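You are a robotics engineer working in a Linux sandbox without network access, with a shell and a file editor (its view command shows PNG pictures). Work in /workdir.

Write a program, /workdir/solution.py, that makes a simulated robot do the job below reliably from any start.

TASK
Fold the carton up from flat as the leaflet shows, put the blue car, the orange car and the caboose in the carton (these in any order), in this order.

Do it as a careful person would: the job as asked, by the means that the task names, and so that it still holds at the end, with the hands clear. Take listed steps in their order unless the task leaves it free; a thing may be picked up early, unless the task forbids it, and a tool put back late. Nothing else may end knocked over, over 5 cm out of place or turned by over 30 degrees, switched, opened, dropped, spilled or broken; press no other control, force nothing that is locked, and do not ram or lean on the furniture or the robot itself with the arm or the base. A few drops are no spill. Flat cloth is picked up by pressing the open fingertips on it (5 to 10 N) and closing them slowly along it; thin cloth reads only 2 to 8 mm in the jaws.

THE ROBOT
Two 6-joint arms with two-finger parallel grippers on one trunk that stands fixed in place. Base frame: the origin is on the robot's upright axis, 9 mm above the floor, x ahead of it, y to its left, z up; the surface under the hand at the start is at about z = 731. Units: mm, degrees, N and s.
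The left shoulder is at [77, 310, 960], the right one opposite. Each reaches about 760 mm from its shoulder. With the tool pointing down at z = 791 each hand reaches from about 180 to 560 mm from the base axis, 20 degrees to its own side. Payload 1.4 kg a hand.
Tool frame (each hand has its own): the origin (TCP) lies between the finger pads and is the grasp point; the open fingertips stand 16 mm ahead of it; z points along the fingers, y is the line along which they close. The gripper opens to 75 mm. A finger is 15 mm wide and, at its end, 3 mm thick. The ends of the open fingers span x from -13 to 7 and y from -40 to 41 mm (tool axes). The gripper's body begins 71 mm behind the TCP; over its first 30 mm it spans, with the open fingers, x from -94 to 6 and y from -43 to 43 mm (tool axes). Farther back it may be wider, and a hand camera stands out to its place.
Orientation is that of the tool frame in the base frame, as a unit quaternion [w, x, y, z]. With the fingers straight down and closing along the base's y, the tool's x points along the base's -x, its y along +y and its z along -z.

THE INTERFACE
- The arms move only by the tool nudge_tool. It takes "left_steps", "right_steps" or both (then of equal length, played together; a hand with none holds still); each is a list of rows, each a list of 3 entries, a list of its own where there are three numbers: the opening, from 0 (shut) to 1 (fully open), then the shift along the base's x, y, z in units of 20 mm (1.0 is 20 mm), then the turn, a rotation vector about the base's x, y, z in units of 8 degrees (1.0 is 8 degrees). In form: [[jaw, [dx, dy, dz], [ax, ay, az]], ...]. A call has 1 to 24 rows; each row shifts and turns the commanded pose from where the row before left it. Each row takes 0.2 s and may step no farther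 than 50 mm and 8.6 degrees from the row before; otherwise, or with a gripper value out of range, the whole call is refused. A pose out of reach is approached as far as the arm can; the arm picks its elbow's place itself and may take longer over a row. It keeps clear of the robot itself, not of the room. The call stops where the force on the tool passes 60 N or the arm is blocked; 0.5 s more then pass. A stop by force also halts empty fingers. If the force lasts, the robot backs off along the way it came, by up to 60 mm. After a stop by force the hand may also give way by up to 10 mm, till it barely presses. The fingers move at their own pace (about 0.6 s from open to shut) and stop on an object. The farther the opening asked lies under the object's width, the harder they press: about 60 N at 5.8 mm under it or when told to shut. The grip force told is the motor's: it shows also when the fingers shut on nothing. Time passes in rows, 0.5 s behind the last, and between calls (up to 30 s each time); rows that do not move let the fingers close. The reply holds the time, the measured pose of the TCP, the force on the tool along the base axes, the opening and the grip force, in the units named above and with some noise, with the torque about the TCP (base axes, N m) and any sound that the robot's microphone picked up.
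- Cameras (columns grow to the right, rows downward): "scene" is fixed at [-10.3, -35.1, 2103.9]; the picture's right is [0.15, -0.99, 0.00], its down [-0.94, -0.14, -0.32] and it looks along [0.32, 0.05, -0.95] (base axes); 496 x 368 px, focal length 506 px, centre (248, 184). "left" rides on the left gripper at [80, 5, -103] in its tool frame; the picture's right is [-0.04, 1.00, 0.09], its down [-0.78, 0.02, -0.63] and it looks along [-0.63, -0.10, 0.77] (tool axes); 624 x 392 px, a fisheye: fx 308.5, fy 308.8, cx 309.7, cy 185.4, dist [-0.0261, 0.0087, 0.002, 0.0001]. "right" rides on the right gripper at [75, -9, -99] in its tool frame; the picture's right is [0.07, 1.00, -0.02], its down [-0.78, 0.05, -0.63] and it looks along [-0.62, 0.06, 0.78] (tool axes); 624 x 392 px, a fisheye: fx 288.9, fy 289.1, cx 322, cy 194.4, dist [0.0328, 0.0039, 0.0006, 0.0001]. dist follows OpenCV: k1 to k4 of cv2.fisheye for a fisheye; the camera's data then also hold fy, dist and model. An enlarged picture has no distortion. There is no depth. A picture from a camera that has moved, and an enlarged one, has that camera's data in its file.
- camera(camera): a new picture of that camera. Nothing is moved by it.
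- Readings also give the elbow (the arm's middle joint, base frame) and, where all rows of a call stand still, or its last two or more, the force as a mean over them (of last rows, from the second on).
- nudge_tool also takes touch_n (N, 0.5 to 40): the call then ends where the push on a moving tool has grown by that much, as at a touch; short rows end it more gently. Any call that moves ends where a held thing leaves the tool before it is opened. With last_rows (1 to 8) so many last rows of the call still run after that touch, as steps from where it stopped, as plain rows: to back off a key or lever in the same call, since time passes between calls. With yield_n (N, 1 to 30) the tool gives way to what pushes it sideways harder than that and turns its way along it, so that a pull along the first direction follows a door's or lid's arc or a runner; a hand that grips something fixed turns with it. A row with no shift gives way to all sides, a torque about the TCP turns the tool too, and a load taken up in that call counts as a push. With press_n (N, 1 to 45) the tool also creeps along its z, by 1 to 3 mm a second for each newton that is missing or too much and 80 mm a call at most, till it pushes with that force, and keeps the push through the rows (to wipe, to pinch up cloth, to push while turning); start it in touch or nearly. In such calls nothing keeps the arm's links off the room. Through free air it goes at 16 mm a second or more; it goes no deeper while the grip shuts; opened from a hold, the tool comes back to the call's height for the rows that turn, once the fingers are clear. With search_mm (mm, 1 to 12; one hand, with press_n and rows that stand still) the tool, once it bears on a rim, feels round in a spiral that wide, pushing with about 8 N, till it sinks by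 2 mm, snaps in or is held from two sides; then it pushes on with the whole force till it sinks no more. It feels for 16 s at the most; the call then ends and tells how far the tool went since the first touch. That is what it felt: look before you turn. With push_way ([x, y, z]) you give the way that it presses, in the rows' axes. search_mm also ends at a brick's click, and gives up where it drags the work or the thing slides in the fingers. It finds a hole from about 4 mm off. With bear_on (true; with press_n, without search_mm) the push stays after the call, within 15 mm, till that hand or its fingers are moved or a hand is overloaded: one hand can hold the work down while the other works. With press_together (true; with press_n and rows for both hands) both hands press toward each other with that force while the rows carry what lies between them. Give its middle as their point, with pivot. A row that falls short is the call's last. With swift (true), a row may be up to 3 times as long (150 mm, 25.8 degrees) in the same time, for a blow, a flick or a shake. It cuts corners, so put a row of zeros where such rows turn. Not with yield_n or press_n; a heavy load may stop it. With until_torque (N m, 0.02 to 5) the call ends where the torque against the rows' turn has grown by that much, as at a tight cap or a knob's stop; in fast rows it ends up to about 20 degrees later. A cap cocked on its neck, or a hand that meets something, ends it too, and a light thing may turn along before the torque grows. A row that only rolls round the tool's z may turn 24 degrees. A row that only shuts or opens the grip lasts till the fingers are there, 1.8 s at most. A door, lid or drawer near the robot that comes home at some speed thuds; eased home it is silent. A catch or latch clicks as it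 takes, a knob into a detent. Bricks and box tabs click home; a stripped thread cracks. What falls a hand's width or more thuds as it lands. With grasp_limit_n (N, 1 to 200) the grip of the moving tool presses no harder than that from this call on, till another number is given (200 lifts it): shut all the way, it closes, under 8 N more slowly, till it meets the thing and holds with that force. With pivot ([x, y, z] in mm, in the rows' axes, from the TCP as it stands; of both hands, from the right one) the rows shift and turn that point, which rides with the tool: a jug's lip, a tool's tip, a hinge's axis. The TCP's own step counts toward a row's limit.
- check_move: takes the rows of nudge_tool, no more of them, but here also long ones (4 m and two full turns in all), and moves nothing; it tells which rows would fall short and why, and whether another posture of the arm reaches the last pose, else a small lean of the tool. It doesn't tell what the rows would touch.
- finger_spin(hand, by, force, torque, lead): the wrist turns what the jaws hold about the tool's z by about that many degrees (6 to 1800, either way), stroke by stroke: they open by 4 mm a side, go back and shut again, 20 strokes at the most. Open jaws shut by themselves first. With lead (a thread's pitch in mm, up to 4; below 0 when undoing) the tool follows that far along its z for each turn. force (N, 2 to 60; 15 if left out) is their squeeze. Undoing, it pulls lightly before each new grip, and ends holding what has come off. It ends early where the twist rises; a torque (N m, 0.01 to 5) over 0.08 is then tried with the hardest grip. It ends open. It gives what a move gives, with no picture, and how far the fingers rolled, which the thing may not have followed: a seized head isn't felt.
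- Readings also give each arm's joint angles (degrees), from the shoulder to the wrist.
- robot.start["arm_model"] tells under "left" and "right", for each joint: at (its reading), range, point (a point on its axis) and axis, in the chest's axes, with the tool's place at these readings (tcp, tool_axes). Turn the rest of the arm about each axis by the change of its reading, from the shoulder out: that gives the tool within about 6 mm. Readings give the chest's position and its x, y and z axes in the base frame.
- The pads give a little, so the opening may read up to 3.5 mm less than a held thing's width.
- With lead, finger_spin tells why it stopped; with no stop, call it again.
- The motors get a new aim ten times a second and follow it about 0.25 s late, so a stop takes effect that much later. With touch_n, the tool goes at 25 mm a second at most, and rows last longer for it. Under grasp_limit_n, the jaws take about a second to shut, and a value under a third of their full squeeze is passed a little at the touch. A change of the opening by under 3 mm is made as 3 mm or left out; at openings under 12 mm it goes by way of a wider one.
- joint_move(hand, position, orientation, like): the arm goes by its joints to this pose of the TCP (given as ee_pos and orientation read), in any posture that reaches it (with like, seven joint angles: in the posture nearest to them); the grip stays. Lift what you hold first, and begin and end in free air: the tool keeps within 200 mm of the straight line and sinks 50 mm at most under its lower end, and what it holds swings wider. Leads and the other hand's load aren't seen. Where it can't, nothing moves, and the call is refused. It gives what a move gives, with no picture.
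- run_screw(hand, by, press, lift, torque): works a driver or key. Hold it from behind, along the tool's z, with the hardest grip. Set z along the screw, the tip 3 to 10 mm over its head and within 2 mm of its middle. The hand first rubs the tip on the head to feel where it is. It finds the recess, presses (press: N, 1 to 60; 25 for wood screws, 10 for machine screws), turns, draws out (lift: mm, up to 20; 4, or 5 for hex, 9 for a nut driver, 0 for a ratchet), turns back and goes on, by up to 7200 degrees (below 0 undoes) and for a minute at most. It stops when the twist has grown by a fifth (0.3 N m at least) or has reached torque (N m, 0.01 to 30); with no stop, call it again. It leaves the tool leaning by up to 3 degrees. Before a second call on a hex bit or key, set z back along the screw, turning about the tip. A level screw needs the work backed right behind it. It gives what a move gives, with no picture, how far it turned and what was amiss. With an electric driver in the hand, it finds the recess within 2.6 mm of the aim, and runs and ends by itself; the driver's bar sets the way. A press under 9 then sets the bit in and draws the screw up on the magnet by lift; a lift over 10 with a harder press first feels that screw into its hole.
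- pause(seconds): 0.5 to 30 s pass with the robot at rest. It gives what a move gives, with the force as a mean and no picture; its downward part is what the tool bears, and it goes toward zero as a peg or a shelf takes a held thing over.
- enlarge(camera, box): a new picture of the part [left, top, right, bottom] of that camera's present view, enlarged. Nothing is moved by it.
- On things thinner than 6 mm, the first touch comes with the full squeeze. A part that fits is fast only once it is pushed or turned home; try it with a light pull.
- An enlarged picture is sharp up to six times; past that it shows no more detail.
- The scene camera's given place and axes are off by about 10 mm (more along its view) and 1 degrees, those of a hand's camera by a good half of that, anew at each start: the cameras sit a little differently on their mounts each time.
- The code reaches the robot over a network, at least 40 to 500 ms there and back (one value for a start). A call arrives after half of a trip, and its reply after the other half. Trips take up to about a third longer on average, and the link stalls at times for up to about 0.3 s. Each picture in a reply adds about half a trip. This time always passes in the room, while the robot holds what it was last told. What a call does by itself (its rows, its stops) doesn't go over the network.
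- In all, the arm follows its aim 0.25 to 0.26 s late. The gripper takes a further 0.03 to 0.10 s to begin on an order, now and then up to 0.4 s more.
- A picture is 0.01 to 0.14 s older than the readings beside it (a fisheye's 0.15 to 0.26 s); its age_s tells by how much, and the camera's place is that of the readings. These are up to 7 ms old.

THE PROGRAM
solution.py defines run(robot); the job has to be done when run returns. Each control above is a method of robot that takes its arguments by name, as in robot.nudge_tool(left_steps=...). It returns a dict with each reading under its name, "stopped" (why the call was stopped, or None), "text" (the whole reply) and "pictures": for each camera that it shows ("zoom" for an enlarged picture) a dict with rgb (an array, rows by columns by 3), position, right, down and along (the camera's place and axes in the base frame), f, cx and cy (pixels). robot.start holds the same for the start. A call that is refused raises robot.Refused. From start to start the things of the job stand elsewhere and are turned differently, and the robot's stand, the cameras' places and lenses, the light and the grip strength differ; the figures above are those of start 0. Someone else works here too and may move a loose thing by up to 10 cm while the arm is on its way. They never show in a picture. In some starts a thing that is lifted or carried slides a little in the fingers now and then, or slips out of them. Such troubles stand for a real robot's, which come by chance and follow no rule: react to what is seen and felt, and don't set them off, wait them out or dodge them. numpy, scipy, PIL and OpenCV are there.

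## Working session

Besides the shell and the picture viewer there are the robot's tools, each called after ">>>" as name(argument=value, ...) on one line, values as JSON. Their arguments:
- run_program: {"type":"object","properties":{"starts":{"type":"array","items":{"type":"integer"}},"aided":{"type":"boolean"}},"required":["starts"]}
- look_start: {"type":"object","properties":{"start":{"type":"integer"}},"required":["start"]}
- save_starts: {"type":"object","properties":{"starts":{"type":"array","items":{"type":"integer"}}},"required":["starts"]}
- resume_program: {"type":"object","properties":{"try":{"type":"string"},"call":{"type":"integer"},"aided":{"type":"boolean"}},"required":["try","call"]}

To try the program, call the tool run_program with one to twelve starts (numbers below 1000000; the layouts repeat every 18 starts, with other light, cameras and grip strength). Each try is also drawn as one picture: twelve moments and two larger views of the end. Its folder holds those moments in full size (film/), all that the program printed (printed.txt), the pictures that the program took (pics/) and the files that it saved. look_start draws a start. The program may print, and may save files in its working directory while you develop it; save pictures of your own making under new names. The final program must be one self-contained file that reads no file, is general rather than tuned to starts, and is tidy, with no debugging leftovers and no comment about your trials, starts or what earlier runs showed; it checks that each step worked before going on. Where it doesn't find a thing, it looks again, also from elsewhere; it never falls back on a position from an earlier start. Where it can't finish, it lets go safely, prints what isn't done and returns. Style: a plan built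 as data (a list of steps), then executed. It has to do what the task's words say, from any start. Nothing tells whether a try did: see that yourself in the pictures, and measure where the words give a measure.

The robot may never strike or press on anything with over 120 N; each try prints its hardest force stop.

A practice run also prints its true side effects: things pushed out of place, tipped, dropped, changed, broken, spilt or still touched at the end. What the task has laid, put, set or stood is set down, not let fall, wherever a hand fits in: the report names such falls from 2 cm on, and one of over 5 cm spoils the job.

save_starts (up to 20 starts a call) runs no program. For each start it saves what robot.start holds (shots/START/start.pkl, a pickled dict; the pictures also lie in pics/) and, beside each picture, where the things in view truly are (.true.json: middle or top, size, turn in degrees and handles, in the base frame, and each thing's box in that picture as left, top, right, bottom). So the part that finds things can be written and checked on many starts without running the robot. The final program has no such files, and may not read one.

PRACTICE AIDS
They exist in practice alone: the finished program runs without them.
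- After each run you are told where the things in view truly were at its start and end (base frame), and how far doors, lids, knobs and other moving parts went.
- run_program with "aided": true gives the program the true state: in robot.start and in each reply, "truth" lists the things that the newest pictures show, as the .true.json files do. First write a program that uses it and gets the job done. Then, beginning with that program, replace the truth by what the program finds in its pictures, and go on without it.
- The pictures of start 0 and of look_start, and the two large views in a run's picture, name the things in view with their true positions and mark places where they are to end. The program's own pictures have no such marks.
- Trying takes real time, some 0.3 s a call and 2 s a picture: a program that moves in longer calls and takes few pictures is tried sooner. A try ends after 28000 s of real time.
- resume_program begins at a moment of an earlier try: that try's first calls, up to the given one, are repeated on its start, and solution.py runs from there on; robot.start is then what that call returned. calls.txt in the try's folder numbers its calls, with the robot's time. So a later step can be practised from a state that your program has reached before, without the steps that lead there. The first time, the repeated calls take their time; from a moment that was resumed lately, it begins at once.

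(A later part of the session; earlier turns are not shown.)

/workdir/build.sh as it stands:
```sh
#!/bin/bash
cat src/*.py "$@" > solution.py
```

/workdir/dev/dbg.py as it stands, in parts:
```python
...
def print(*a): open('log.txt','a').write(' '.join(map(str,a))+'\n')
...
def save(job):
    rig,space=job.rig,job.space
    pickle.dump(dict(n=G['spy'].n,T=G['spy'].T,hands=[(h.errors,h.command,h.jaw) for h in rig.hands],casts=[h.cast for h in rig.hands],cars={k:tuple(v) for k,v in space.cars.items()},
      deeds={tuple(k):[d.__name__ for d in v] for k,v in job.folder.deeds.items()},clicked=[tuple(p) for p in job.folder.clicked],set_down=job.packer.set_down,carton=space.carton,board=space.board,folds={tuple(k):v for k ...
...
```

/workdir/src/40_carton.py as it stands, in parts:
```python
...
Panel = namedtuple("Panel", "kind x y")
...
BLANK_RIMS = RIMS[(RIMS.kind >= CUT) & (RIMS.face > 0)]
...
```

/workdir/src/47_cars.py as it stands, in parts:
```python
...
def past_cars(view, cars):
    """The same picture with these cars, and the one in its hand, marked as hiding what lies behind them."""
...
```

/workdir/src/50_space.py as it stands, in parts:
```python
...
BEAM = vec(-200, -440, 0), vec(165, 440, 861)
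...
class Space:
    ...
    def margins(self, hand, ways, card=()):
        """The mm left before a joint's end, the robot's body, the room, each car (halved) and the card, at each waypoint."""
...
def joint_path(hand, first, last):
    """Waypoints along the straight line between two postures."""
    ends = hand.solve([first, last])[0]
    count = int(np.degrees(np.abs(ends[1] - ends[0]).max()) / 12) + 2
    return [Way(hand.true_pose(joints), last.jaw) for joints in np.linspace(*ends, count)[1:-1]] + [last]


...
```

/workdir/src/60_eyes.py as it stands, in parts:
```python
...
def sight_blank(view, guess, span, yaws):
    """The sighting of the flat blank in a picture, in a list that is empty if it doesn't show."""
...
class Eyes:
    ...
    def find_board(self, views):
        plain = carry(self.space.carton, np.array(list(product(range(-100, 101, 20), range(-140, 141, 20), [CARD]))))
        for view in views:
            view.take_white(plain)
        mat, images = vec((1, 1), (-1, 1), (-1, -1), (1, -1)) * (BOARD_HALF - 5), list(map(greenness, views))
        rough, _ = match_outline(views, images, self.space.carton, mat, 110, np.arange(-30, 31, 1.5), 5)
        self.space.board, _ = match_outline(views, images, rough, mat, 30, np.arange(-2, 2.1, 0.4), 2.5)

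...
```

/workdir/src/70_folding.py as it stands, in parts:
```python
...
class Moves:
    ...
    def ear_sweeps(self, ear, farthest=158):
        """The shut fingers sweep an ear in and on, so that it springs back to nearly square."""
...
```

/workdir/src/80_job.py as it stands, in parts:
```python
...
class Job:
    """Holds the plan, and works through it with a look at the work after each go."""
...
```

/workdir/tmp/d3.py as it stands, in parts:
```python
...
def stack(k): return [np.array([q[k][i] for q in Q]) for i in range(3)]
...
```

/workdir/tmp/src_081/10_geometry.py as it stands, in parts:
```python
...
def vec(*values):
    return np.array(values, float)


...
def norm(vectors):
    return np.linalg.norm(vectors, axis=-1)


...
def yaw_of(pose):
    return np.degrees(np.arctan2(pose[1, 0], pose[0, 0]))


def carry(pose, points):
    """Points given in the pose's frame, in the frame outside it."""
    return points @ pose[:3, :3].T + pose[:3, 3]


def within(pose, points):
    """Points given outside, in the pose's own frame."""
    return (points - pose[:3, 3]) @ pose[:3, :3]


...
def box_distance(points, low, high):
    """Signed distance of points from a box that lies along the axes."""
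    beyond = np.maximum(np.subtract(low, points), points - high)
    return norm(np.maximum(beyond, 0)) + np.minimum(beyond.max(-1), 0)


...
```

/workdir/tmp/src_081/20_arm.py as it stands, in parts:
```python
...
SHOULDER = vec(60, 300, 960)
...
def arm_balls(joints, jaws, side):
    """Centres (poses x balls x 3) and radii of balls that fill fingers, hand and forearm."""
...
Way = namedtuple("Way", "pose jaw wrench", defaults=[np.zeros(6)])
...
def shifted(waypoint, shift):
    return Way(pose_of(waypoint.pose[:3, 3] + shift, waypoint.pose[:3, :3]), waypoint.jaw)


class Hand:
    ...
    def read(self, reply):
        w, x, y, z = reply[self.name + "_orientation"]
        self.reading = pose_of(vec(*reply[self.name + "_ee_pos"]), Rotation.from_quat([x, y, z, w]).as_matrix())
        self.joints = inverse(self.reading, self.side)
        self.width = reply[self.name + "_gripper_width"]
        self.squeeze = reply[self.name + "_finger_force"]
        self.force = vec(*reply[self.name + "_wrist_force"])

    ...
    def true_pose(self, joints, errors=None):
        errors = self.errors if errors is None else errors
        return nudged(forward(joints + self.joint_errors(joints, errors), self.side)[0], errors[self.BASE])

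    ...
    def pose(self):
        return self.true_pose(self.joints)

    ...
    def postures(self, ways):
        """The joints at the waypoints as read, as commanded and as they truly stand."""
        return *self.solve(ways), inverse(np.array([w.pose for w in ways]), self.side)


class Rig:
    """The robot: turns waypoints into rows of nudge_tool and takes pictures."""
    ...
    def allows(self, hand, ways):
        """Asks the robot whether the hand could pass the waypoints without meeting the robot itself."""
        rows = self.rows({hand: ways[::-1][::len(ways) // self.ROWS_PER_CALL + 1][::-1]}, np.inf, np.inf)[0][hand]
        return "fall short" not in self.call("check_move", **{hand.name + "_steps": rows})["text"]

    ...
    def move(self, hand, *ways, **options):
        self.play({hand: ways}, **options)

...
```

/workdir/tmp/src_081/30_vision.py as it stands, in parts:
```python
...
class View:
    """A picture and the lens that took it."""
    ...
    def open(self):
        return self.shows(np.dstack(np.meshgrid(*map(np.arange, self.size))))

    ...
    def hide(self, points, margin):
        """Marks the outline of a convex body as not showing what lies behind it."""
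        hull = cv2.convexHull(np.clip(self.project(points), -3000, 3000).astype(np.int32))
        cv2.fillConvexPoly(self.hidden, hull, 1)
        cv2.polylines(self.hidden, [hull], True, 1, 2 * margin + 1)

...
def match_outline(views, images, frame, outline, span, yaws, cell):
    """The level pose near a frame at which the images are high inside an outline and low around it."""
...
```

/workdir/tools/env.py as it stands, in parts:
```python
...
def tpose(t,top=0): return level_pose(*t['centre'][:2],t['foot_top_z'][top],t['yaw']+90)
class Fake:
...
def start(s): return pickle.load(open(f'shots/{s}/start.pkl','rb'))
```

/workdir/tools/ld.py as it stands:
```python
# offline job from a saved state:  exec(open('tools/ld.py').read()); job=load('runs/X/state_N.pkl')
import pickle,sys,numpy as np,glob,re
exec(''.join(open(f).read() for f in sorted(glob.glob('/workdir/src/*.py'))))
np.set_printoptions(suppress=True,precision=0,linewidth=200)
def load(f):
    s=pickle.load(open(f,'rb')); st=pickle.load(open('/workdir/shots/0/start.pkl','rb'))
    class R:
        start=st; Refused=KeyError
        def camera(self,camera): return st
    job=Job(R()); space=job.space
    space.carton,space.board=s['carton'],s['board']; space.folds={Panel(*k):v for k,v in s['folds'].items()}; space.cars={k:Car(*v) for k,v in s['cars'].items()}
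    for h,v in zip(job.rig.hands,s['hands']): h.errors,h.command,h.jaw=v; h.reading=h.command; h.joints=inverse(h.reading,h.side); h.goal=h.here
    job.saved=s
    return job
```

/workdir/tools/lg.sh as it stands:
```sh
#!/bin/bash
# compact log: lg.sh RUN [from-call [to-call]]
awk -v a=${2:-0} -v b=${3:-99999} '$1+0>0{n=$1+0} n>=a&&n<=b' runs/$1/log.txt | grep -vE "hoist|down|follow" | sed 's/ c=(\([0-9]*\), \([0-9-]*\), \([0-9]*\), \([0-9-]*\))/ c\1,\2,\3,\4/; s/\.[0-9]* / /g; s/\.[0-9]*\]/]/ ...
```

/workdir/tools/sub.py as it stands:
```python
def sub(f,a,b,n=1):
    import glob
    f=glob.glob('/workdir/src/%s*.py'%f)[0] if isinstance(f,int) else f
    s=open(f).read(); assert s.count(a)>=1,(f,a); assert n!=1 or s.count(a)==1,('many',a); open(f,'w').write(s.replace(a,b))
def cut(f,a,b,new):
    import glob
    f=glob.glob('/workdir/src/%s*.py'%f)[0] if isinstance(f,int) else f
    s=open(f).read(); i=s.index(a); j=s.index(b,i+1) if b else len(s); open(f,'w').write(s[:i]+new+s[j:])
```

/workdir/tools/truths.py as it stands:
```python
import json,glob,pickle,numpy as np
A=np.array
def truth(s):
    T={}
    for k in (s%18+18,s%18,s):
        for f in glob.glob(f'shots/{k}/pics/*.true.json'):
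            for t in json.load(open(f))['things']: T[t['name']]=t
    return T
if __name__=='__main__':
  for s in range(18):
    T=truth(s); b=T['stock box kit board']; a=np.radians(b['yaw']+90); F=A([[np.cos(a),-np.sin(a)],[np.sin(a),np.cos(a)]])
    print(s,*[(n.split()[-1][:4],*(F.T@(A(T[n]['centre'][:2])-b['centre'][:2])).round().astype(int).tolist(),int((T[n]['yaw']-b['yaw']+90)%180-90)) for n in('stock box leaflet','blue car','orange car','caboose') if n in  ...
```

```bash
cd /workdir && python3 - <<'EOF'
from PIL import Image
import glob
fs=sorted(glob.glob('runs/092_start40/pics/*right.png')); print(fs)
W=Image.new('RGB',(1248,392))
for k,f in enumerate(fs[-2:]): W.paste(Image.open(f),(624*k,0))
W.save('tmp/v.png')
EOF
```

```text
['runs/092_start40/pics/000_right.png', 'runs/092_start40/pics/002_right.png', 'runs/092_start40/pics/005_right.png', 'runs/092_start40/pics/007_right.png']
```

View /workdir/tmp/v.png

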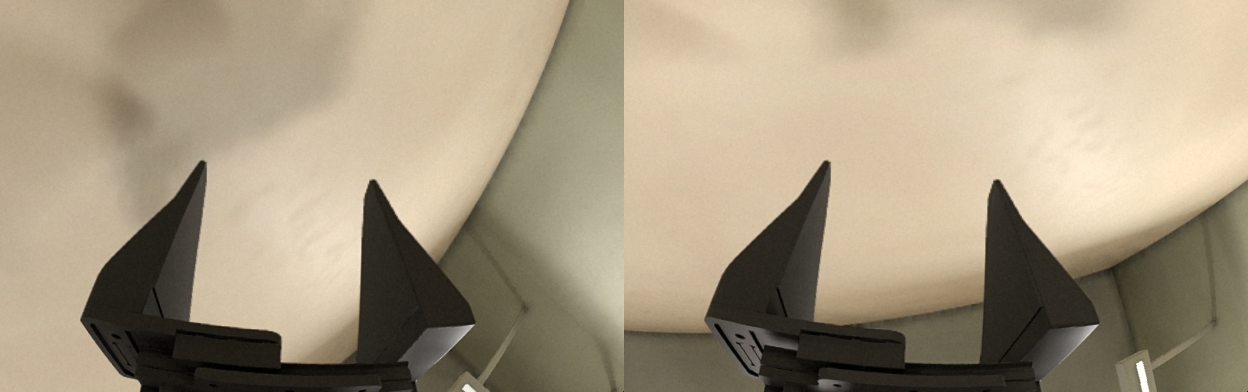

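```bash
cd /workdir && head -qn1 runs/082*/log.txt runs/091*/log.txt | sed -E 's/ +/ /g'; sed -n 1,175p src/60_eyes.py
```

```text
carton [ 8.6 -6.8 -4.6 0. 0. -1.2] board [-1.6 4.6 0. 0. 0. 0.6]
carton [-9.6 4.9 0.1 0. 0. 0.2] board [-2.5 4.4 0. 0. 0. 0.6]
carton [-1.1 0. 0.8 0. 0. -0.5] board [ 2.1 -5.5 0. 0. 0. 0.6]
carton [ 2.5 1.6 -0.3 0. 0. -0.1] board [ 1.1 -3.7 0. 0. 0. 0.6]
carton [ 0.2 -4.1 -4.5 0. 0. -0.3] board [-0.7 -6.5 0. 0. 0. 0.5]
carton [ 6. -8. -0.2 0. 0. -1.1] board [-1. 4.3 0. 0. 0. 0.3]
carton [ 1.8 -1. 1.5 0. 0. -0.6] board [ 3.7 -6.5 0. 0. 0. 0.1]
carton [ 6.4 -7.3 -4.5 0. 0. -1.2] board [-1.6 4.6 0. 0. 0. 0.6]
carton [-2.7 -1. -1. 0. 0. -0.1] board [ 54.2 -95.9 0. 0. 0. -0.4]
carton [ 0. -3.5 -2.6 0. 0. -0.5] board [-0.7 -6.5 0. 0. 0. 0.5]
carton [-3.4 -2.2 0.2 0. 0. -0.2] board [ 1.8 -6.8 0. 0. 0. -0. ]
carton [-11. -2.3 -0.3 0. 0. 0.1] board [-5.1 -5.4 0. 0. 0. -0.3]
# ---------------------------------------------------------------- looking

TABLE_MIDDLE = level_pose(400, 50, 750, 0)
FINGERTIPS = vec((6.8, 39.8, 15.7), (6.8, -39.8, 15.7))
# A camera's pose in the frame of the flat blank, as fitted to one of its pictures.
Sighting = namedtuple("Sighting", "view pose covariance")


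def sight_blank(view, guess, span, yaws):
    """The sighting of the flat blank in a picture, in a list that is empty if it doesn't show."""
    image = 0.4 * (blurred(view.paleness(), 0.7) - greenness(view))
    carton, _ = match_outline([view], [image], guess, blank_shape(), span, yaws, 5)
    reaches = (4, 3, 2) if view.bulge is None else (14, 10, 6, 3, 2)
    pose, covariance, share = fit_camera(view, BLANK_RIMS.point, BLANK_RIMS.tangent, np.linalg.inv(carton) @ view.pose, reaches)
    return [Sighting(view, pose, covariance)] if share > (0.5 if view.bulge is None else 0.75) else []


class Eyes:
    """Finds the things, and learns from the flat blank how far each arm's readings are off."""

    def __init__(self, rig, space, mover):
        self.rig, self.space, self.mover = rig, space, mover
        self.lenses = {hand: rig.hand_view(hand) for hand in rig.hands}
        self.folds_seen = dict(space.folds)
        self.in_doubt = False

    def viewpoints(self, hand, targets, distances=(220, 340), aside=-np.inf):
        """Poses, at least so far to the hand's own side, from which its camera sees much of the target points."""
        lens, options = self.lenses[hand], []
        for _ in range(500 if aside < 0 else 2500):
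            yaw, ahead, left, distance, right, up = self.space.random.uniform(
                (-100, -25, -25, distances[0], -0.6, -0.1), (100, 35, 25, distances[1], 0.6, 0.5))
            pose = pose_of(np.zeros(3), downward(yaw, ahead, left))
            pose[:3, 3] = targets.mean(0) - carry(pose @ lens.mount, distance * unit(vec(right, -up, 1)))
            camera = pose @ lens.mount
            if pose[2, 3] < self.space.board[2, 3] + 70 or hand.side * (pose[1, 3] - targets[:, 1].mean()) < aside:
                continue
            lines = np.linspace(targets, camera[:3, 3], 8)
            free = (box_distance(lines, *BEAM) > -10).all(0)
            share = (lens.shows(lens.project(targets, camera)) & free).mean()
            steepness = unit(camera[:3, 3] - targets.mean(0))[2]
            options.append(Option(100 * (1 - share) + 60 * (1 - steepness), hand, [Way(pose, FULL_JAW)], share))
        ranked = self.space.rank(options, self.space.standing(), enough=50)
        if not ranked:
            raise Trouble("the %s hand has no place to look from" % hand.name)
        return ranked

    def go_to_best(self, options, extra_costs):
        """Takes a hand to the best of these viewpoints to which there is a way."""
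        for k in np.argsort(extra_costs + list(map(cost_of, options)))[:4]:
            with suppress(Trouble):
                return self.mover.travel(options[k].hand, options[k].ways)

    def go_apart(self, options, taken, axes):
        """Goes to a viewpoint that is near at hand but, along the axes, far from those taken; gives the camera's place."""
        hand, poses = options[0].hand, np.array([option.ways[0].pose for option in options])
        mount = self.lenses[hand].mount
        apart = sum(np.interp(norm(((poses @ mount)[:, :3, 3] - other) @ axes), (0, 35, 130), (-20, 5, 19)) for other in taken)
        self.go_to_best(options, 8 * norm(inverse(poses, hand.side) - hand.joints) - apart)
        return (hand.pose @ mount)[:3, 3]

    def steady_view(self, hand):
        self.rig.move(hand, *[hand.goal] * 3)
        return self.rig.hand_view(hand)

    def look_round(self, hand, targets, distances, shunned=(), axes=np.eye(3)):
        """Two pictures of the target points, from places that lie apart along the axes."""
        options, taken, views = self.viewpoints(hand, targets, distances)[:120], list(shunned), []
        for _ in range(2):
            taken.append(self.go_apart(options, taken, axes))
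            views.append(self.steady_view(hand))
        return views

    def find_board(self, views):
        plain = carry(self.space.carton, np.array(list(product(range(-100, 101, 20), range(-140, 141, 20), [CARD]))))
        for view in views:
            view.take_white(plain)
        mat, images = vec((1, 1), (-1, 1), (-1, -1), (1, -1)) * (BOARD_HALF - 5), list(map(greenness, views))
        rough, _ = match_outline(views, images, self.space.carton, mat, 110, np.arange(-30, 31, 1.5), 5)
        self.space.board, _ = match_outline(views, images, rough, mat, 30, np.arange(-2, 2.1, 0.4), 2.5)

    def calibrate(self, sightings):
        """Fits the blank's place and both arms' errors to the sightings of each hand."""
        tips = {}
        for hand, own in sightings.items():
            if len(own) > 1:
                views = [sighting.view for sighting in own]
                tips[hand] = find_fingertips(views, views[0].project(FINGERTIPS, views[0].mount))

        def misses(values):
            to_blank, result = np.linalg.inv(level_pose(*values[:4])), []
            for hand, errors in zip(self.rig.hands, np.split(values[4:], 2)):
                result.append((errors - Hand.USUAL_ERRORS) / Hand.ERROR_SPREAD)
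                for view, pose, covariance in sightings[hand]:
                    spread = np.linalg.cholesky(covariance + np.diag([0.6] * 3 + [0.15] * 3)**2)
                    result.append(np.linalg.solve(spread, change_between(pose, to_blank @ hand.camera_pose(view, errors))))
                if tips.get(hand) is not None:
                    seen = view.project(FINGERTIPS, nudged(view.mount, errors[Hand.MOUNT]))
                    result.append(2 * (seen - tips[hand]).ravel())
            return np.concatenate(result)

        place = np.r_[self.space.carton[:3, 3], yaw_of(self.space.carton)]
        values = least_squares(misses, np.r_[place, self.rig.left.errors, self.rig.right.errors]).x
        self.space.carton = level_pose(*values[:4])
        self.rig.left.errors, self.rig.right.errors = np.split(values[4:], 2)

    def gather_sightings(self, hand, count, span, yaws):
        """Looks at the flat blank in postures as unlike each other as can be."""
        options = self.viewpoints(hand, carry(self.space.carton, BLANK_RIMS.point[::5]))[:60]
        postures = hand.solve([option.ways[0] for option in options])[0]
        visited, found = [hand.joints], []
        while len(found) < count and len(visited) < 9:
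            self.go_to_best(options, -60 * cdist(postures, visited, w=(3, 3, 3, 2, 2, 0.5)).min(1))
            visited.append(hand.joints)
            found += sight_blank(self.steady_view(hand), self.space.carton, span, yaws)
        return found

    def take_stock(self, sightings, overhead):
        """Sets the blank's and the board's place, the arms' errors and the cameras' colour casts."""
        self.calibrate(sightings)
        every = sum(sightings.values(), overhead)
        for sighting in every:
            sighting.view.pose = self.space.carton @ sighting.pose
        if every:
            self.find_board([sighting.view for sighting in every])
        for hand, own in sightings.items():
            hand.cast = np.median([sighting.view.cast for sighting in own] or [PLAIN_CAST], 0)

    def survey(self):
        """Finds the flat blank, the board and the cars."""
        space, anywhere, nearby = self.space, (230, range(-48, 49, 3)), (130, range(-21, 22, 3))
        overhead = sight_blank(self.rig.scene_view(), TABLE_MIDDLE, *anywhere)
        for view, pose, _ in overhead:
            seen = view.told @ np.linalg.inv(pose)
            space.carton = level_pose(*seen[:2, 3], TABLE_MIDDLE[2, 3], yaw_of(seen))
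        sightings = {hand: sight_blank(view, TABLE_MIDDLE, *anywhere) for hand, view in self.lenses.items()}
        self.take_stock(sightings, overhead)
        for search in (nearby, anywhere):
            for hand, own in sightings.items():
                if len(own) < 4:
                    own += self.gather_sightings(hand, 6 - len(own), *search)
            self.take_stock(sightings, overhead)
            if min(map(len, sightings.values())) >= 4:
                return self.find_cars(list(MODELS))
        raise Trouble("the flat carton can't be made out")

    def find_cars(self, names):
        """Searches both ends of the board, and then its middle and the table round it, till the cars are found."""
        space, views = self.space, []
        for name in names:
            space.cars.pop(name, None)
        for xs, ys in (((-140, 170), (240, 470)), ((-160, 170), (0, 240)), ((-220, 0), (150, 520)), ((0, 240), (150, 520))):
            for hand in self.rig.hands:
                if missing := [name for name in names if name not in space.cars]:
                    area = vec(*product(np.linspace(*xs, 6), hand.side * np.linspace(*ys, 5), [25]))
                    views += self.look_round(hand, carry(space.board, area), (270, 380))
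                    space.cars.update({name: car for name in missing if (car := CarSearch(name, views, space).find())})

    def locate_car(self, name):
        """Measures a car from close by; if it isn't where it was last seen, searches for it first."""
        space = self.space
        for search in (name not in space.cars, True):
            if search:
                self.find_cars([name])
            if car := space.cars.get(name):
                hand = self.rig.left if car.pose[1, 3] > 0 else self.rig.right
                views = self.look_round(hand, footprint(car), (200, 280), [car.pose[:3, 3]], car.pose[:3, 1:2])
                if car := CarSearch(name, views, space).find():
                    space.cars[name] = car
                    return car
        raise Trouble("the %s can't be found" % name)

    def apparent_car(self, hand, name):
        """Where a car lies for the hand that hovers over it."""
        known = self.space.cars[name]
```

```bash
cd /workdir && grep -n -A32 "^def match_outline" src/30_vision.py; grep -n -A6 "^def greenness" src/30_vision.py; sed -n 175,233p src/60_eyes.py
```

```text
173:def match_outline(views, images, frame, outline, span, yaws, cell):
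174-    """The level pose near a frame at which the images are high inside an outline and low around it."""
175-    edge = int((norm(outline).max() + 8 * cell) / cell)
176-    half = edge + int(span / cell)
177-    x, y = np.meshgrid(*[np.arange(-half, half + 1) * cell] * 2)
178-    ground = carry(frame, np.dstack([x, y, 0 * x]))
179-    total = np.zeros(x.shape, np.float32)
180-    for view, image in zip(views, images):
181-        pixels = view.project(ground)
182-        seen = view.shows(pixels).astype(np.float32)
183-        flat = sample(image.astype(np.float32), pixels) * seen
184-        around = blurred(flat, 3) / (blurred(seen, 3) + 1e-3)
185-        total += np.tanh((flat - around) * 6) * seen
186-    found = []
187-    for yaw in yaws:
188-        shape = np.zeros((2 * edge + 1,) * 2, np.uint8)
189-        corners = outline @ turn(Z, yaw)[:2, :2].T / cell + edge
190-        cv2.fillPoly(shape, [np.round(corners * 16).astype(np.int32)], 255, cv2.LINE_AA, 4)
191-        shape = shape.astype(np.float32)
192-        shape -= blurred(shape, 3)
193-        _, score, _, place = cv2.minMaxLoc(cv2.matchTemplate(total, shape / np.abs(shape).sum(), cv2.TM_CCORR))
194-        found.append((score, *((vec(*place) + edge - half) * cell), 0, yaw))
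195-    score, *place = max(found)
196-    return frame @ level_pose(*place), score
197-
198-
167:def greenness(view):
168-    """About 1 on the cutting mat and 0 elsewhere."""
169-    red, green, blue = view.colours(1)
170-    return np.clip((green - red - 0.08) / 0.14, 0, 1) * (green > blue - 0.08)
171-
172-
173-def match_outline(views, images, frame, outline, span, yaws, cell):
        known = self.space.cars[name]
        car = CarSearch(name, [self.steady_view(hand)], self.space).follow(known)
        if not car or norm(within(known.pose, car.pose[:3, 3]) / (20, 12, 15)) > 1:
            raise Trouble("the %s isn't where it was" % name)
        return car

    def step_back(self):
        """Each hand goes to its own side of the carton; gives what their cameras then see."""
        space, taken = self.space, []
        targets = carry(space.carton, rim_points(space.folds, space.folds)[::4])
        for hand in self.rig.hands:
            taken.append(self.go_apart(self.viewpoints(hand, targets, (250, 350), 120)[:120], taken, space.carton[:3, :1]))
        return [self.rig.hand_view(self.rig.left), self.steady_view(self.rig.right)]

    def inspect(self):
        """Finds where the carton lies and how far each crease is folded; gives the pictures that show it."""
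        space, views, shade = self.space, [], 0.1 * bool(self.space.packed())
        for enough in (0.82 - shade, 0.7 - shade, 0.55):
            views = views[-2:] + self.step_back()
            matches = []
            for wide, folds in product((False, True), (space.folds, self.folds_seen)):
                matches.append(Match([past_cars(view, space.cars.values()) for view in views], space.carton, folds))
                matches[-1].measure(wide)
                match = max(matches, key=Match.evidence)
                if match.share() + shade > (0.89 if len(matches) == 1 else 0.75):
                    break
            DBG4(match, len(matches))
            if match.share() > enough:
                space.move_carton(match.carton)
                space.folds, self.folds_seen = match.folds, dict(match.folds)
                for view, picture in zip(views, match.pictures):
                    view.pose = picture.view.pose
                return views
        raise Trouble("the carton can't be made out")

    def look_over(self):
        """Measures the carton, and looks for any car that the same pictures miss at its place."""
        space, views = self.space, self.inspect()
        for name, car in list(space.cars.items()):
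            seen, inside = CarSearch(name, views, space).follow(car), name in space.packed()
            if not seen:
                with suppress(Trouble):
                    seen = self.locate_car(name)
            if seen or inside:
                space.cars[name] = seen or car

    def apparent_carton(self, hand, held):
        """Where the carton lies for this hand, now that it is close: that takes out the errors of this posture."""
        match = Match([past_cars(self.steady_view(hand), self.space.cars.values())], self.space.carton, self.space.folds)
        match.refine((12, 8, 4, 2), 2)
        DBG2(match, hand)
        self.in_doubt = match.share() < 0.5 and not held and not self.in_doubt
        if self.in_doubt:
            raise Trouble("the carton isn't where it was")
        if match.share() < 0.65:
            return self.space.carton
        return hand.pose @ np.linalg.inv(nudged(hand.pose, match.slips[0])) @ match.carton
```

```bash
cd /workdir && python3 - <<'EOF'
from PIL import Image
import glob
fs=['runs/091_start40/pics/%s.png'%n for n in '003_scene 010_left 020_left 030_left 042_right 048_right 054_right 064_right'.split()]
W=Image.new('RGB',(1248,392))
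for k,f in enumerate(fs): W.paste(Image.open(f).resize((312,196)),(312*(k%4),196*(k//4)))
W.save('tmp/v.png')
EOF
```

```text
(no output)
```

View /workdir/tmp/v.png

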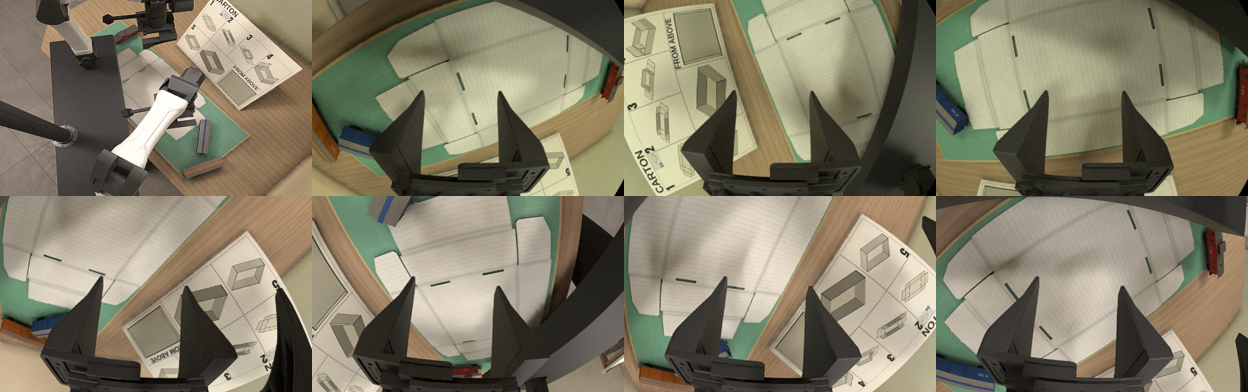

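```bash
cd /workdir && sed -n 1,75p src/30_vision.py; grep -n -A9 "^def past_cars" src/*.py; cat tools/env.py | head -30; head -c 400 runs/091_start40/pics/010_left.json
```

```text
# ---------------------------------------------------------------- pictures

# How white card looks to a camera: the logarithms of its red, green and blue.
PLAIN_CAST = np.full(3, 5.2, np.float32)
GLARE = 247
FINGER_FACES = vec(*product((-8, -14, -20, -26), (-37.5, 37.5), (-25, -32, -40, -48)))


class View:
    """A picture and the lens that took it."""

    def __init__(self, picture):
        self.rgb = np.asarray(picture["rgb"], np.float32)
        axes = np.column_stack([picture["right"], picture["down"], picture["along"]])
        self.told = pose_of(vec(*picture["position"]), turn(turn_vector(axes)))
        self.pose = self.told
        self.focal = vec(picture["f"], picture.get("fy") or picture["f"])
        self.centre = vec(picture["cx"], picture["cy"])
        self.bulge = vec(*picture["dist"]) if picture.get("model") == "fisheye" else None
        self.size = vec(*self.rgb.shape[1::-1])
        self.hidden = np.zeros(self.rgb.shape[:2], np.uint8)
        self.cast = PLAIN_CAST
        self.hand = self.joints = self.mount = None

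    def project(self, points, pose=None):
        local = within(self.pose if pose is None else pose, points)
        if self.bulge is None:
            return self.centre + self.focal * local[..., :2] / np.maximum(local[..., 2:], 1)
        angle = np.arctan2(norm(local[..., :2]), local[..., 2])
        radius = angle * np.polyval(np.r_[self.bulge[::-1], 1], np.minimum(angle, 1.3)**2)
        return self.centre + self.focal * unit(local[..., :2]) * radius[..., None]

    def shows(self, pixels):
        inside = ((pixels > 3) & (pixels < self.size - 4)).all(-1)
        if self.bulge is not None:
            inside &= norm((pixels - self.centre) / self.focal) < 0.98
        return inside & (sample(self.hidden, pixels, cv2.INTER_NEAREST) == 0)

    def open(self):
        return self.shows(np.dstack(np.meshgrid(*map(np.arange, self.size))))

    def cells(self, points):
        """The rows and columns in which points appear; those outside come to lie on the hidden border."""
        column, row = np.moveaxis(np.clip(self.project(points).round(), 0, self.size - 1).astype(int), -1, 0)
        return row, column

    def hide(self, points, margin):
        """Marks the outline of a convex body as not showing what lies behind it."""
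        hull = cv2.convexHull(np.clip(self.project(points), -3000, 3000).astype(np.int32))
        cv2.fillConvexPoly(self.hidden, hull, 1)
        cv2.polylines(self.hidden, [hull], True, 1, 2 * margin + 1)

    def hide_balls(self, centres, radii):
        local = within(self.pose, centres)
        ahead = local[:, 2] > 0.3 * norm(local)
        for centre, radius in zip(centres[ahead], radii[ahead]):
            self.hide(centre + 0.9 * radius * vec(*product((-1, 1), repeat=3)), 2)

    def take_white(self, points):
        """Takes the colour cast and brightness from points on plain card; the grey fingers help out where it glares."""
        pixels = self.project(points)
        colours = np.log(sample(self.rgb, pixels)[self.shows(pixels)] + 6)
        if len(colours) > 10:
            self.cast = np.median(colours[colours.min(1) >= np.median(colours.min(1))], 0)
        glares = self.cast > np.log(GLARE + 6)
        if self.hand and glares.any():
            grey = np.median(np.log(sample(blurred(self.rgb, 3), self.project(FINGER_FACES, self.mount)) + 10), 0)
            gain = (self.cast - grey)[~glares | glares.all()].mean()
            self.cast = np.where(glares, np.maximum(self.cast, grey + gain), self.cast)

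    def colours(self, blur, floor=6):
        """The logarithms of red, green and blue, as compared with white card; one that glares counts as the strongest."""
        rgb = blurred(self.rgb, blur)
        colours = np.log(rgb + floor) - self.cast
        return np.moveaxis(np.where(rgb > GLARE, colours.max(2, keepdims=True), colours), -1, 0)
src/47_cars.py:26:def past_cars(view, cars):
src/47_cars.py-27-    """The same picture with these cars, and the one in its hand, marked as hiding what lies behind them."""
src/47_cars.py-28-    masked, load = copy(view), view.hand.load
src/47_cars.py-29-    masked.hidden = view.hidden.copy()
src/47_cars.py-30-    for car in [*cars] + ([load._replace(pose=view.hand.pose @ load.pose)] if load else []):
src/47_cars.py-31-        corners = carry(car.pose, vec(*product((-0.5, 0.5), repeat=3)) * car.size)
src/47_cars.py-32-        if (within(view.pose, corners)[:, 2] > 10).all():
src/47_cars.py-33-            masked.hide(corners, 1)
src/47_cars.py-34-    return masked
src/47_cars.py-35-
import glob,pickle,sys,json,time
sys.path.insert(0,'tools')
for _f in sorted(glob.glob('src/*.py')): exec(compile(open(_f).read(),_f,'exec'))
np.set_printoptions(suppress=True,precision=1,linewidth=170)
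from truths import truth
def tpose(t,top=0): return level_pose(*t['centre'][:2],t['foot_top_z'][top],t['yaw']+90)
class Fake:
    def __init__(s,st): s.start=st
    def camera(s,camera): return s.start
def start(s): return pickle.load(open(f'shots/{s}/start.pkl','rb'))
{"position": [181.4, 1.3, 941.6], "right": [-0.1841, 0.9625, 0.1989], "down": [0.8272, 0.0425, 0.5603], "along": [0.531, 0.2677, -0.8041], "f": 316.6, "cx": 297.0, "cy": 195.0, "fy": 316.8, "dist": [0.014, 0.0045, 0.0012, -0.0005], "model": "fisheye", "age_s": 0.238}
```

```bash
cd /workdir && cat > tmp/e.py <<'EOF'
exec(open('tools/sub.py').read())
sub(30,'''    def hide_balls(self''','''    def past(self, bodies):
        """The same picture with these convex bodies marked as hiding what lies behind them."""
        masked = copy(self)
        masked.hidden = self.hidden.copy()
        for points in bodies:
            if len(ahead := points[within(self.pose, points)[:, 2] > 10]) > 0.9 * len(points):
                masked.hide(ahead, 1)
        return masked

    def hide_balls(self''')
cut(47,'''def past_cars''','''    return masked
''','''def past_cars(view, cars):
    """The same picture without what these cars, and the one in its hand, hide."""
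    load = [view.hand.load._replace(pose=view.hand.pose @ view.hand.load.pose)] if view.hand.load else []
''')
sub(47,'''    return masked
''','''    return view.past(carry(car.pose, vec(*product((-0.5, 0.5), repeat=3)) * car.size) for car in [*cars, *load])
''')
sub(60,'''        rough, _ = match_outline(views, images, self.space.carton, mat, 110,''','''        views = [view.past([carry(self.space.carton, BLANK_RIMS.point)]) for view in views]
        rough, _ = match_outline(views, images, self.space.carton, mat, 110,''')
EOF
python3 tmp/e.py; cat > tmp/b.py <<'EOF'
exec(open('tools/env.py').read())
from PIL import Image
for r in sys.argv[1:]:
    s=int(r.split('start')[1]); T=truth(s%18); C,B=tpose(T['carton']),tpose(T['stock box kit board'],1)
    job=Job(Fake(start(s%18))); job.space.carton=C; S=[]
    for f in sorted(glob.glob(r+'/pics/*.png'))[3:16]:
        p=json.load(open(f[:-3]+'json')); p['rgb']=np.array(Image.open(f).convert('RGB')); v=View(p)
        if 'scene' not in f:
            v.hidden=job.eyes.lenses[job.rig.left if 'left' in f else job.rig.right].hidden.copy() if v.hidden.shape==job.eyes.lenses[job.rig.left].hidden.shape else v.hidden
        S+=sight_blank(v,C,40,range(-6,7,3))
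    for x in S: x.view.pose=C@x.pose
    job.eyes.find_board([x.view for x in S]); print(s,len(S),within(B,job.space.board[:3,3])[:2],round(yaw_of(job.space.board)-yaw_of(B),1),end=' | ')
EOF
export OMP_NUM_THREADS=1; python3 tmp/b.py runs/091* runs/082* runs/077* 2>&1 | tail -5
```

```text
37 13 [2.7 4.5] 0.1 | 39 10 [2.  7.2] 0.2 | 40 11 [-0.3  4.8] 0.4 | 50 13 [-3.9 -6.4] 0.1 | 51 13 [ 2.9 -6.4] -0.0 | 53 13 [-0.6 -7.2] 0.9 | 21 13 [-0.4  4.7] 0.6 | 23 9 [-1.6  4.8] 0.6 | 25 12 [ 2.  -5.5] 1.0 | 30 13 [ 0.6 -3.8] 0.6 | 32 13 [-1.4 -6.4] 0.1 | 34 13 [-0.   6.9] 0.3 | 19 13 [1.9 4.5] 0.1 | 21 13 [-0.4  4.7] 0.6 | 22 12 [-0.1 32.4] 0.7 | 23 9 [-1.8 -2.7] 0.3 | 24 12 [-0. -5.] -0.4 | 27 13 [-0.2  4. ] 0.6 | 
```

```bash
cd /workdir && cat > tmp/e.py <<'EOF'
exec(open('tools/sub.py').read())
cut(60,'''        rough, _ = match_outline(views''','''    def calibrate''','''        (near, near_score), (far, far_score) = (
            match_outline(views, images, self.space.carton, mat, span, np.arange(-30, 31, 1.5), 5) for span in (10, 110))
        rough = far if far_score > 1.25 * near_score else near
        self.space.board, _ = match_outline(views, images, rough, mat, 10, np.arange(-2, 2.1, 0.4), 2.5)

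''')
EOF
python3 tmp/e.py; export OMP_NUM_THREADS=1; python3 tmp/b.py runs/091*40 runs/077*2[23] 2>&1 | tail -5; echo; tools/lg.sh 091_start40 459 468 | cut -c1-120;  tools/lg.sh 091_start40 563 575 | cut -c1-120; cat > tmp/c.py <<'EOF'
exec(open('tools/ld.py').read())
for n in (459,563):
    job=load('runs/091_start40/state_%d.pkl'%n); sp=job.space
    for o in job.folder.moves.ear_sweeps(Panel('ear',-1,1)):
        h=o.hand; w=o.ways[0]
        j=h.postures([w])[1]; c,r=arm_balls(j,[w.jaw],h.side)
        print(h.name,round(o.cost),w.pose[:3,3],np.degrees(j[0]),sp.margins(h,o.ways).min(1)[:9]); d=box_distance(c[0],*BEAM)-r; k=np.argsort(d)[:2]; print(k,d[k],c[0][k]); d=norm(c[0]-SHOULDER*(1,h.side,1))-r; k=np.argsort(d)[:2]; print(k,d[k],c[0][k])
EOF
python3 tmp/c.py
```

```text
40 11 [-0.3  4.8] 0.4 | 22 12 [-0.1  4.9] 0.7 | 23 9 [-1.8 -2.7] 0.3 | 
459 match 2 sh0.87
459 t893 r989 c257 LOOK 58 73 -3 80 82 75 0 1 0 0 err 0 1 0 0 0 0 0 -1 2 1 | 1 1 0
! off ca(-12 -20 -10 y8 r0 L+3)
! off or(-14 33 7 y42 r0 L+0)
463 hover r sh0 [0 0 3] [ 0 0 -0]
466 hold r [-8 -3 -9] w0 g34 F [ 4 1 32] H0 
 ! 467 CHECK 9 l left hand would fall short: row 7, 8, 9 (row 7: the arm would meet the robot's body; short by 3 mm and 
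 ! 468 CHECK 13 l left hand would fall short: row 12, 13 (row 12: the arm would meet the robot's body; short by 25 mm an
 ! 475 CHECK 13 l left hand would fall short: row 12, 13 (row 12: the arm would meet the robot's body; short by 25 mm an
 ! 483 CHECK 8 l left hand would fall short: row 7, 8 (row 7: the arm would meet the robot's body; short by 25 mm and 0 
 ! 484 CHECK 13 l left hand would fall short: row 12, 13 (row 12: the arm would meet the robot's body; short by 25 mm an
 ! 491 CHECK 13 l left hand would fall short: row 12, 13 (row 12: the arm would meet the robot's body; short by 25 mm an
 ! 499 CHECK 8 l left hand would fall short: row 7, 8 (row 7: the arm would meet the robot's body; short by 25 mm and 0 
 ! 500 CHECK 13 l left hand would fall short: row 12, 13 (row 12: the arm would meet the robot's body; short by 25 mm an
 ! 507 CHECK 13 l left hand would fall short: row 12, 13 (row 12: the arm would meet the robot's body; short by 25 mm an
 ! 515 CHECK 9 l left hand would fall short: row 7, 8, 9 (row 7: the arm would meet the robot's body; short by 3 mm and 
 ! 516 CHECK 14 l left hand would fall short: row 13, 14 (row 13: the arm would meet the robot's body; short by 25 mm an
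 ! 523 CHECK 14 l left hand would fall short: row 13, 14 (row 13: the arm would meet the robot's body; short by 25 mm an
While trying to fold the four ears in: no free way for the left hand
563 t987 r1100 c282 LOOK 74 72 -3 80 82 75 0 0 0 0 err 0 0 0 0 0 0 1 0 1 -1 | -1 0 0
567 hover r sh0 [ 0 -0 3 ] [0 0 0]
570 hold r [ -8 -3 -10] w0 g31 F [-1 -1 33] H0 
 ! 571 CHECK 10 l left hand would fall short: row 9, 10 (row 9: the arm would meet the robot's body; short by 12 mm and 
 ! 572 CHECK 12 l left hand would fall short: row 11, 12 (row 11: the arm would meet the robot's body; short by 11 mm an
 ! 579 CHECK 12 l left hand would fall short: row 11, 12 (row 11: the arm would meet the robot's body; short by 11 mm an
 ! 587 CHECK 7 l left hand would fall short: row 6, 7 (row 6: the arm would meet the robot's body; short by 11 mm and 0 
 ! 588 CHECK 13 l left hand would fall short: row 12, 13 (row 12: the arm would meet the robot's body; short by 12 mm an
 ! 595 CHECK 13 l left hand would fall short: row 12, 13 (row 12: the arm would meet the robot's body; short by 12 mm an
 ! 603 CHECK 7 l left hand would fall short: row 6, 7 (row 6: the arm would meet the robot's body; short by 11 mm and 0 
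 ! 604 CHECK 12 l left hand would fall short: row 11, 12 (row 11: the arm would meet the robot's body; short by 12 mm an
 ! 611 CHECK 12 l left hand would fall short: row 11, 12 (row 11: the arm would meet the robot's body; short by 12 mm an
 ! 619 CHECK 8 l left hand would fall short: row 6, 7, 8 (row 6: the arm would meet the robot's body; short by 6 mm and 
 ! 620 CHECK 14 l left hand would fall short: row 12, 13, 14 (row 12: the arm would meet the robot's body; short by 4 mm
 ! 627 CHECK 14 l left hand would fall short: row 12, 13, 14 (row 12: the arm would meet the robot's body; short by 4 mm
While trying to fold the four ears in: no free way for the left hand
left 30 [193. 163. 816.] [-34.   6. 140.  37.  23.  41.] [ 21.   8.  30.  21.   9.  30.  51. 335. 133.]
[16  0] [19. 20.] [[198. 168. 863.]
 [190. 160. 805.]]
[24 25] [131. 156.] [[199. 278. 904.]
 [207. 247. 907.]]
right 24 [399.  36. 773.] [ 37.  49.  86.  25. -19.  22.] [ 60. 112. 108.  60. 124. 109. 337. 280.  99.]
[24 25] [126. 167.] [[311. -36. 863.]
 [341. -25. 866.]]
[33 32] [221. 265.] [[ 236. -169. 1133.]
 [ 271. -143. 1107.]]
left 25 [199. 175. 827.] [-24.  -2. 146.  35.  31.  50.] [ 15.  10.  38.  15.   7.  38.  54. 353. 109.]
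[24 16] [24. 25.] [[197. 304. 890.]
 [202. 188. 872.]]
[24 25] [134. 151.] [[197. 304. 890.]
 [206. 274. 900.]]
right 14 [385.  -9. 774.] [40. 57. 67. 56. -1. 22.] [ 41. 120. 117.  42. 118. 118. 324. 270. 103.]
[24 25] [122. 163.] [[304. -33. 894.]
 [334. -23. 890.]]
[33 32] [223. 279.] [[ 245. -146. 1105.]
 [ 281. -116. 1088.]]
```

```bash
cd /workdir; cat > tmp/b2.py <<'EOF'
import json,numpy as np
from PIL import Image,ImageDraw
W=Image.new('RGB',(6*200,3*110))
for s in range(18):
    c=json.load(open('shots/%d/pics/000_scene.json'%s)); im=np.array(Image.open('shots/%d/pics/000_scene.png'%s).convert('RGB'))
    X,Y=np.meshgrid(np.linspace(300,-250,110),np.linspace(500,-500,200),indexing='ij')
    P=np.stack([X,Y,0*X+861],-1)-np.array(c['position']); z=P@c['along']; u=(P@c['right']/z*c['f']+c['cx']).round().astype(int); v=(P@c['down']/z*c['f']+c['cy']).round().astype(int)
    ok=(u>=0)&(u<496)&(v>=0)&(v<368)&(z>0); o=im[v.clip(0,367),u.clip(0,495)]*ok[...,None]; o[27,::4]=(255,0,0); o[::4,[12,187]]=(255,0,0)
    W.paste(Image.fromarray(o.astype('uint8')),(200*(s%6),110*(s//6)))
W.save('tmp/v.png')
EOF
python3 tmp/b2.py
```

```text
(no output)
```

View /workdir/tmp/v.png

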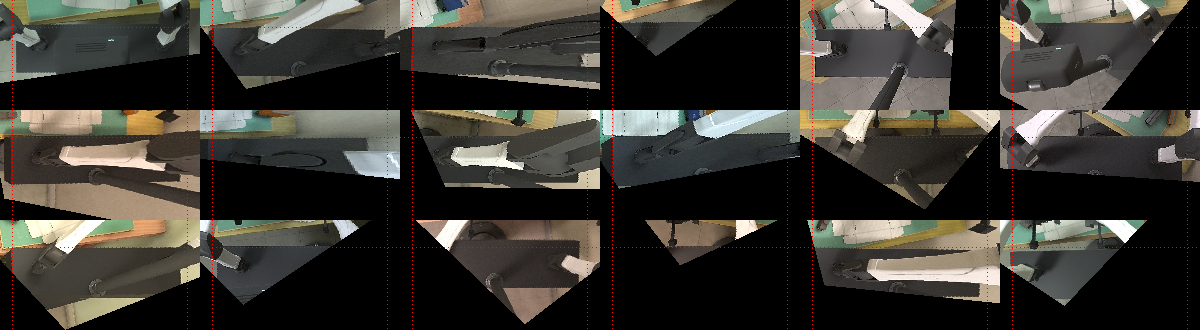

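```bash
cd /workdir && cat > dev/q.py <<'EOF'
def run(robot):
    rig=Rig(robot); h=rig.left; out=[]
    g=h.true_pose(np.radians([-34,6,140,37,23,41.]))
    for actual in (75,0):
        w=shifted(Way(g,actual),vec(70,0,20))
        rig.move(h,*joint_path(h,h.here,shifted(w,60*Z)),w,w,w,w)
        for jaw in (75,0):
            out.append((actual,jaw,[int(rig.allows(h,[shifted(Way(g,jaw),d*X)])) for d in range(-30,41,10)]))
    open('log.txt','w').write(str(out))
EOF
./build.sh dev/q.py
```

```text
(no output)
```

>>> run_program(starts=[8], aided=true)

```text
start 8: the program ran to its end; ended at 11 s after 34 calls; force stops 0; side effects: none; picture: runs/093_start8/film.png
truly, at the start (base frame, mm): carton middle [468.0, 16.0, 741.0], turned -111.0 degrees; blue car middle [434.0, -283.0, 764.0], turned -21.0 degrees; carton inside top [472.0, 15.0, 743.0], turned -111.0 degrees; orange car middle [401.0, -400.0, 762.0], turned -61.0 degrees; caboose middle [490.0, 347.0, 766.0], turned -65.0 degrees; carton right inner wall middle [392.0, -178.0, 741.0], turned to 0.0 degrees (shut 90.0, open 0.0); carton front wall middle [364.0, 57.0, 741.0], turned to -0.0 degrees (shut 90.0, open 0.0); carton right wall top middle [404.0, -147.0, 741.0], turned to 0.0 degrees (shut 90.0, open 0.0); orange car first wheelset middle [373.0, -348.0, 747.0], turned to -0.0 degrees (shut 0.0, open 360.0); carton left front ear middle [418.0, 191.0, 741.0], turned to 0.0 degrees (shut 90.0, open 0.0); carton right outer wall middle [416.0, -116.0, 741.0], turned to -0.0 degrees (shut 90.0, open 0.0); carton right front ear middle [312.0, -78.0, 741.0], turned to 0.0 degrees (shut 90.0, open 0.0); carton right back ear middle [518.0, -159.0, 741.0], turned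 to -0.0 degrees (shut 90.0, open 0.0); stock box kit board middle [464.0, 19.0, 735.0], turned -102.0 degrees; carton left outer wall middle [520.0, 148.0, 741.0], turned to -0.0 degrees (shut 90.0, open 0.0); carton left wall top middle [532.0, 179.0, 741.0], turned to 0.0 degrees (shut 90.0, open 0.0)
truly, at the end (base frame, mm): carton middle [468.0, 16.0, 741.0], turned -111.0 degrees; blue car middle [434.0, -283.0, 764.0], turned -21.0 degrees; carton inside top [472.0, 15.0, 743.0], turned -111.0 degrees; orange car middle [401.0, -400.0, 762.0], turned -61.0 degrees; caboose middle [490.0, 347.0, 766.0], turned -65.0 degrees; carton front wall middle [364.0, 57.0, 741.0], turned to -0.0 degrees (shut 90.0, open 0.0); carton left front ear middle [418.0, 191.0, 741.0], turned to 0.0 degrees (shut 90.0, open 0.0); carton right inner wall middle [392.0, -178.0, 741.0], turned to 0.0 degrees (shut 90.0, open 0.0); carton right wall top middle [404.0, -147.0, 741.0], turned to 0.0 degrees (shut 90.0, open 0.0); orange car first wheelset middle [373.0, -348.0, 747.0], turned to -0.0 degrees (shut 0.0, open 360.0); carton right outer wall middle [416.0, -116.0, 741.0], turned to -0.0 degrees (shut 90.0, open 0.0); carton right front ear middle [312.0, -78.0, 741.0], turned to 0.0 degrees (shut 90.0, open 0.0); stock box kit board middle [464.0, 19.0, 735.0], turned -102.0 degrees; carton left outer wall middle [520.0, 148.0, 741.0], turned to -0.0 degrees (shut 90.0, open 0.0); carton left wall top middle [532.0, 179.0, 741.0], turned to 0.0 degrees (shut 90.0, open 0.0); carton right back ear middle [518.0, -159.0, 741.0], turned to -0.0 degrees (shut 90.0, open 0.0)
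truly, parts that move: carton right inner wall turns from 90 (shut) to 0 (open) degrees: 0 at the start, 0 to 0 on the way, 0 at the end; carton front wall turns from 90 (shut) to 0 (open) degrees: -0 at the start, -0 to -0 on the way, -0 at the end; carton right wall top turns from 90 (shut) to 0 (open) degrees: 0 at the start, 0 to 0 on the way, 0 at the end; orange car first wheelset turns from 0 (shut) to 360 (open) degrees: -0 at the start, -0 to -0 on the way, -0 at the end; carton left front ear turns from 90 (shut) to 0 (open) degrees: 0 at the start, 0 to 0 on the way, 0 at the end; carton right outer wall turns from 90 (shut) to 0 (open) degrees: -0 at the start, -0 to -0 on the way, -0 at the end; carton right front ear turns from 90 (shut) to 0 (open) degrees: 0 at the start, 0 to 0 on the way, 0 at the end; carton right back ear turns from 90 (shut) to 0 (open) degrees: -0 at the start, -0 to -0 on the way, -0 at the end
```

```bash
cd /workdir && cat runs/093*/log.txt
```

```text
[(75, 75, [0, 0, 0, 0, 1, 1, 1, 1]), (75, 0, [0, 0, 0, 0, 1, 1, 1, 1]), (0, 75, [0, 1, 1, 1, 1, 1, 1, 1]), (0, 0, [0, 1, 1, 1, 1, 1, 1, 1])]
```

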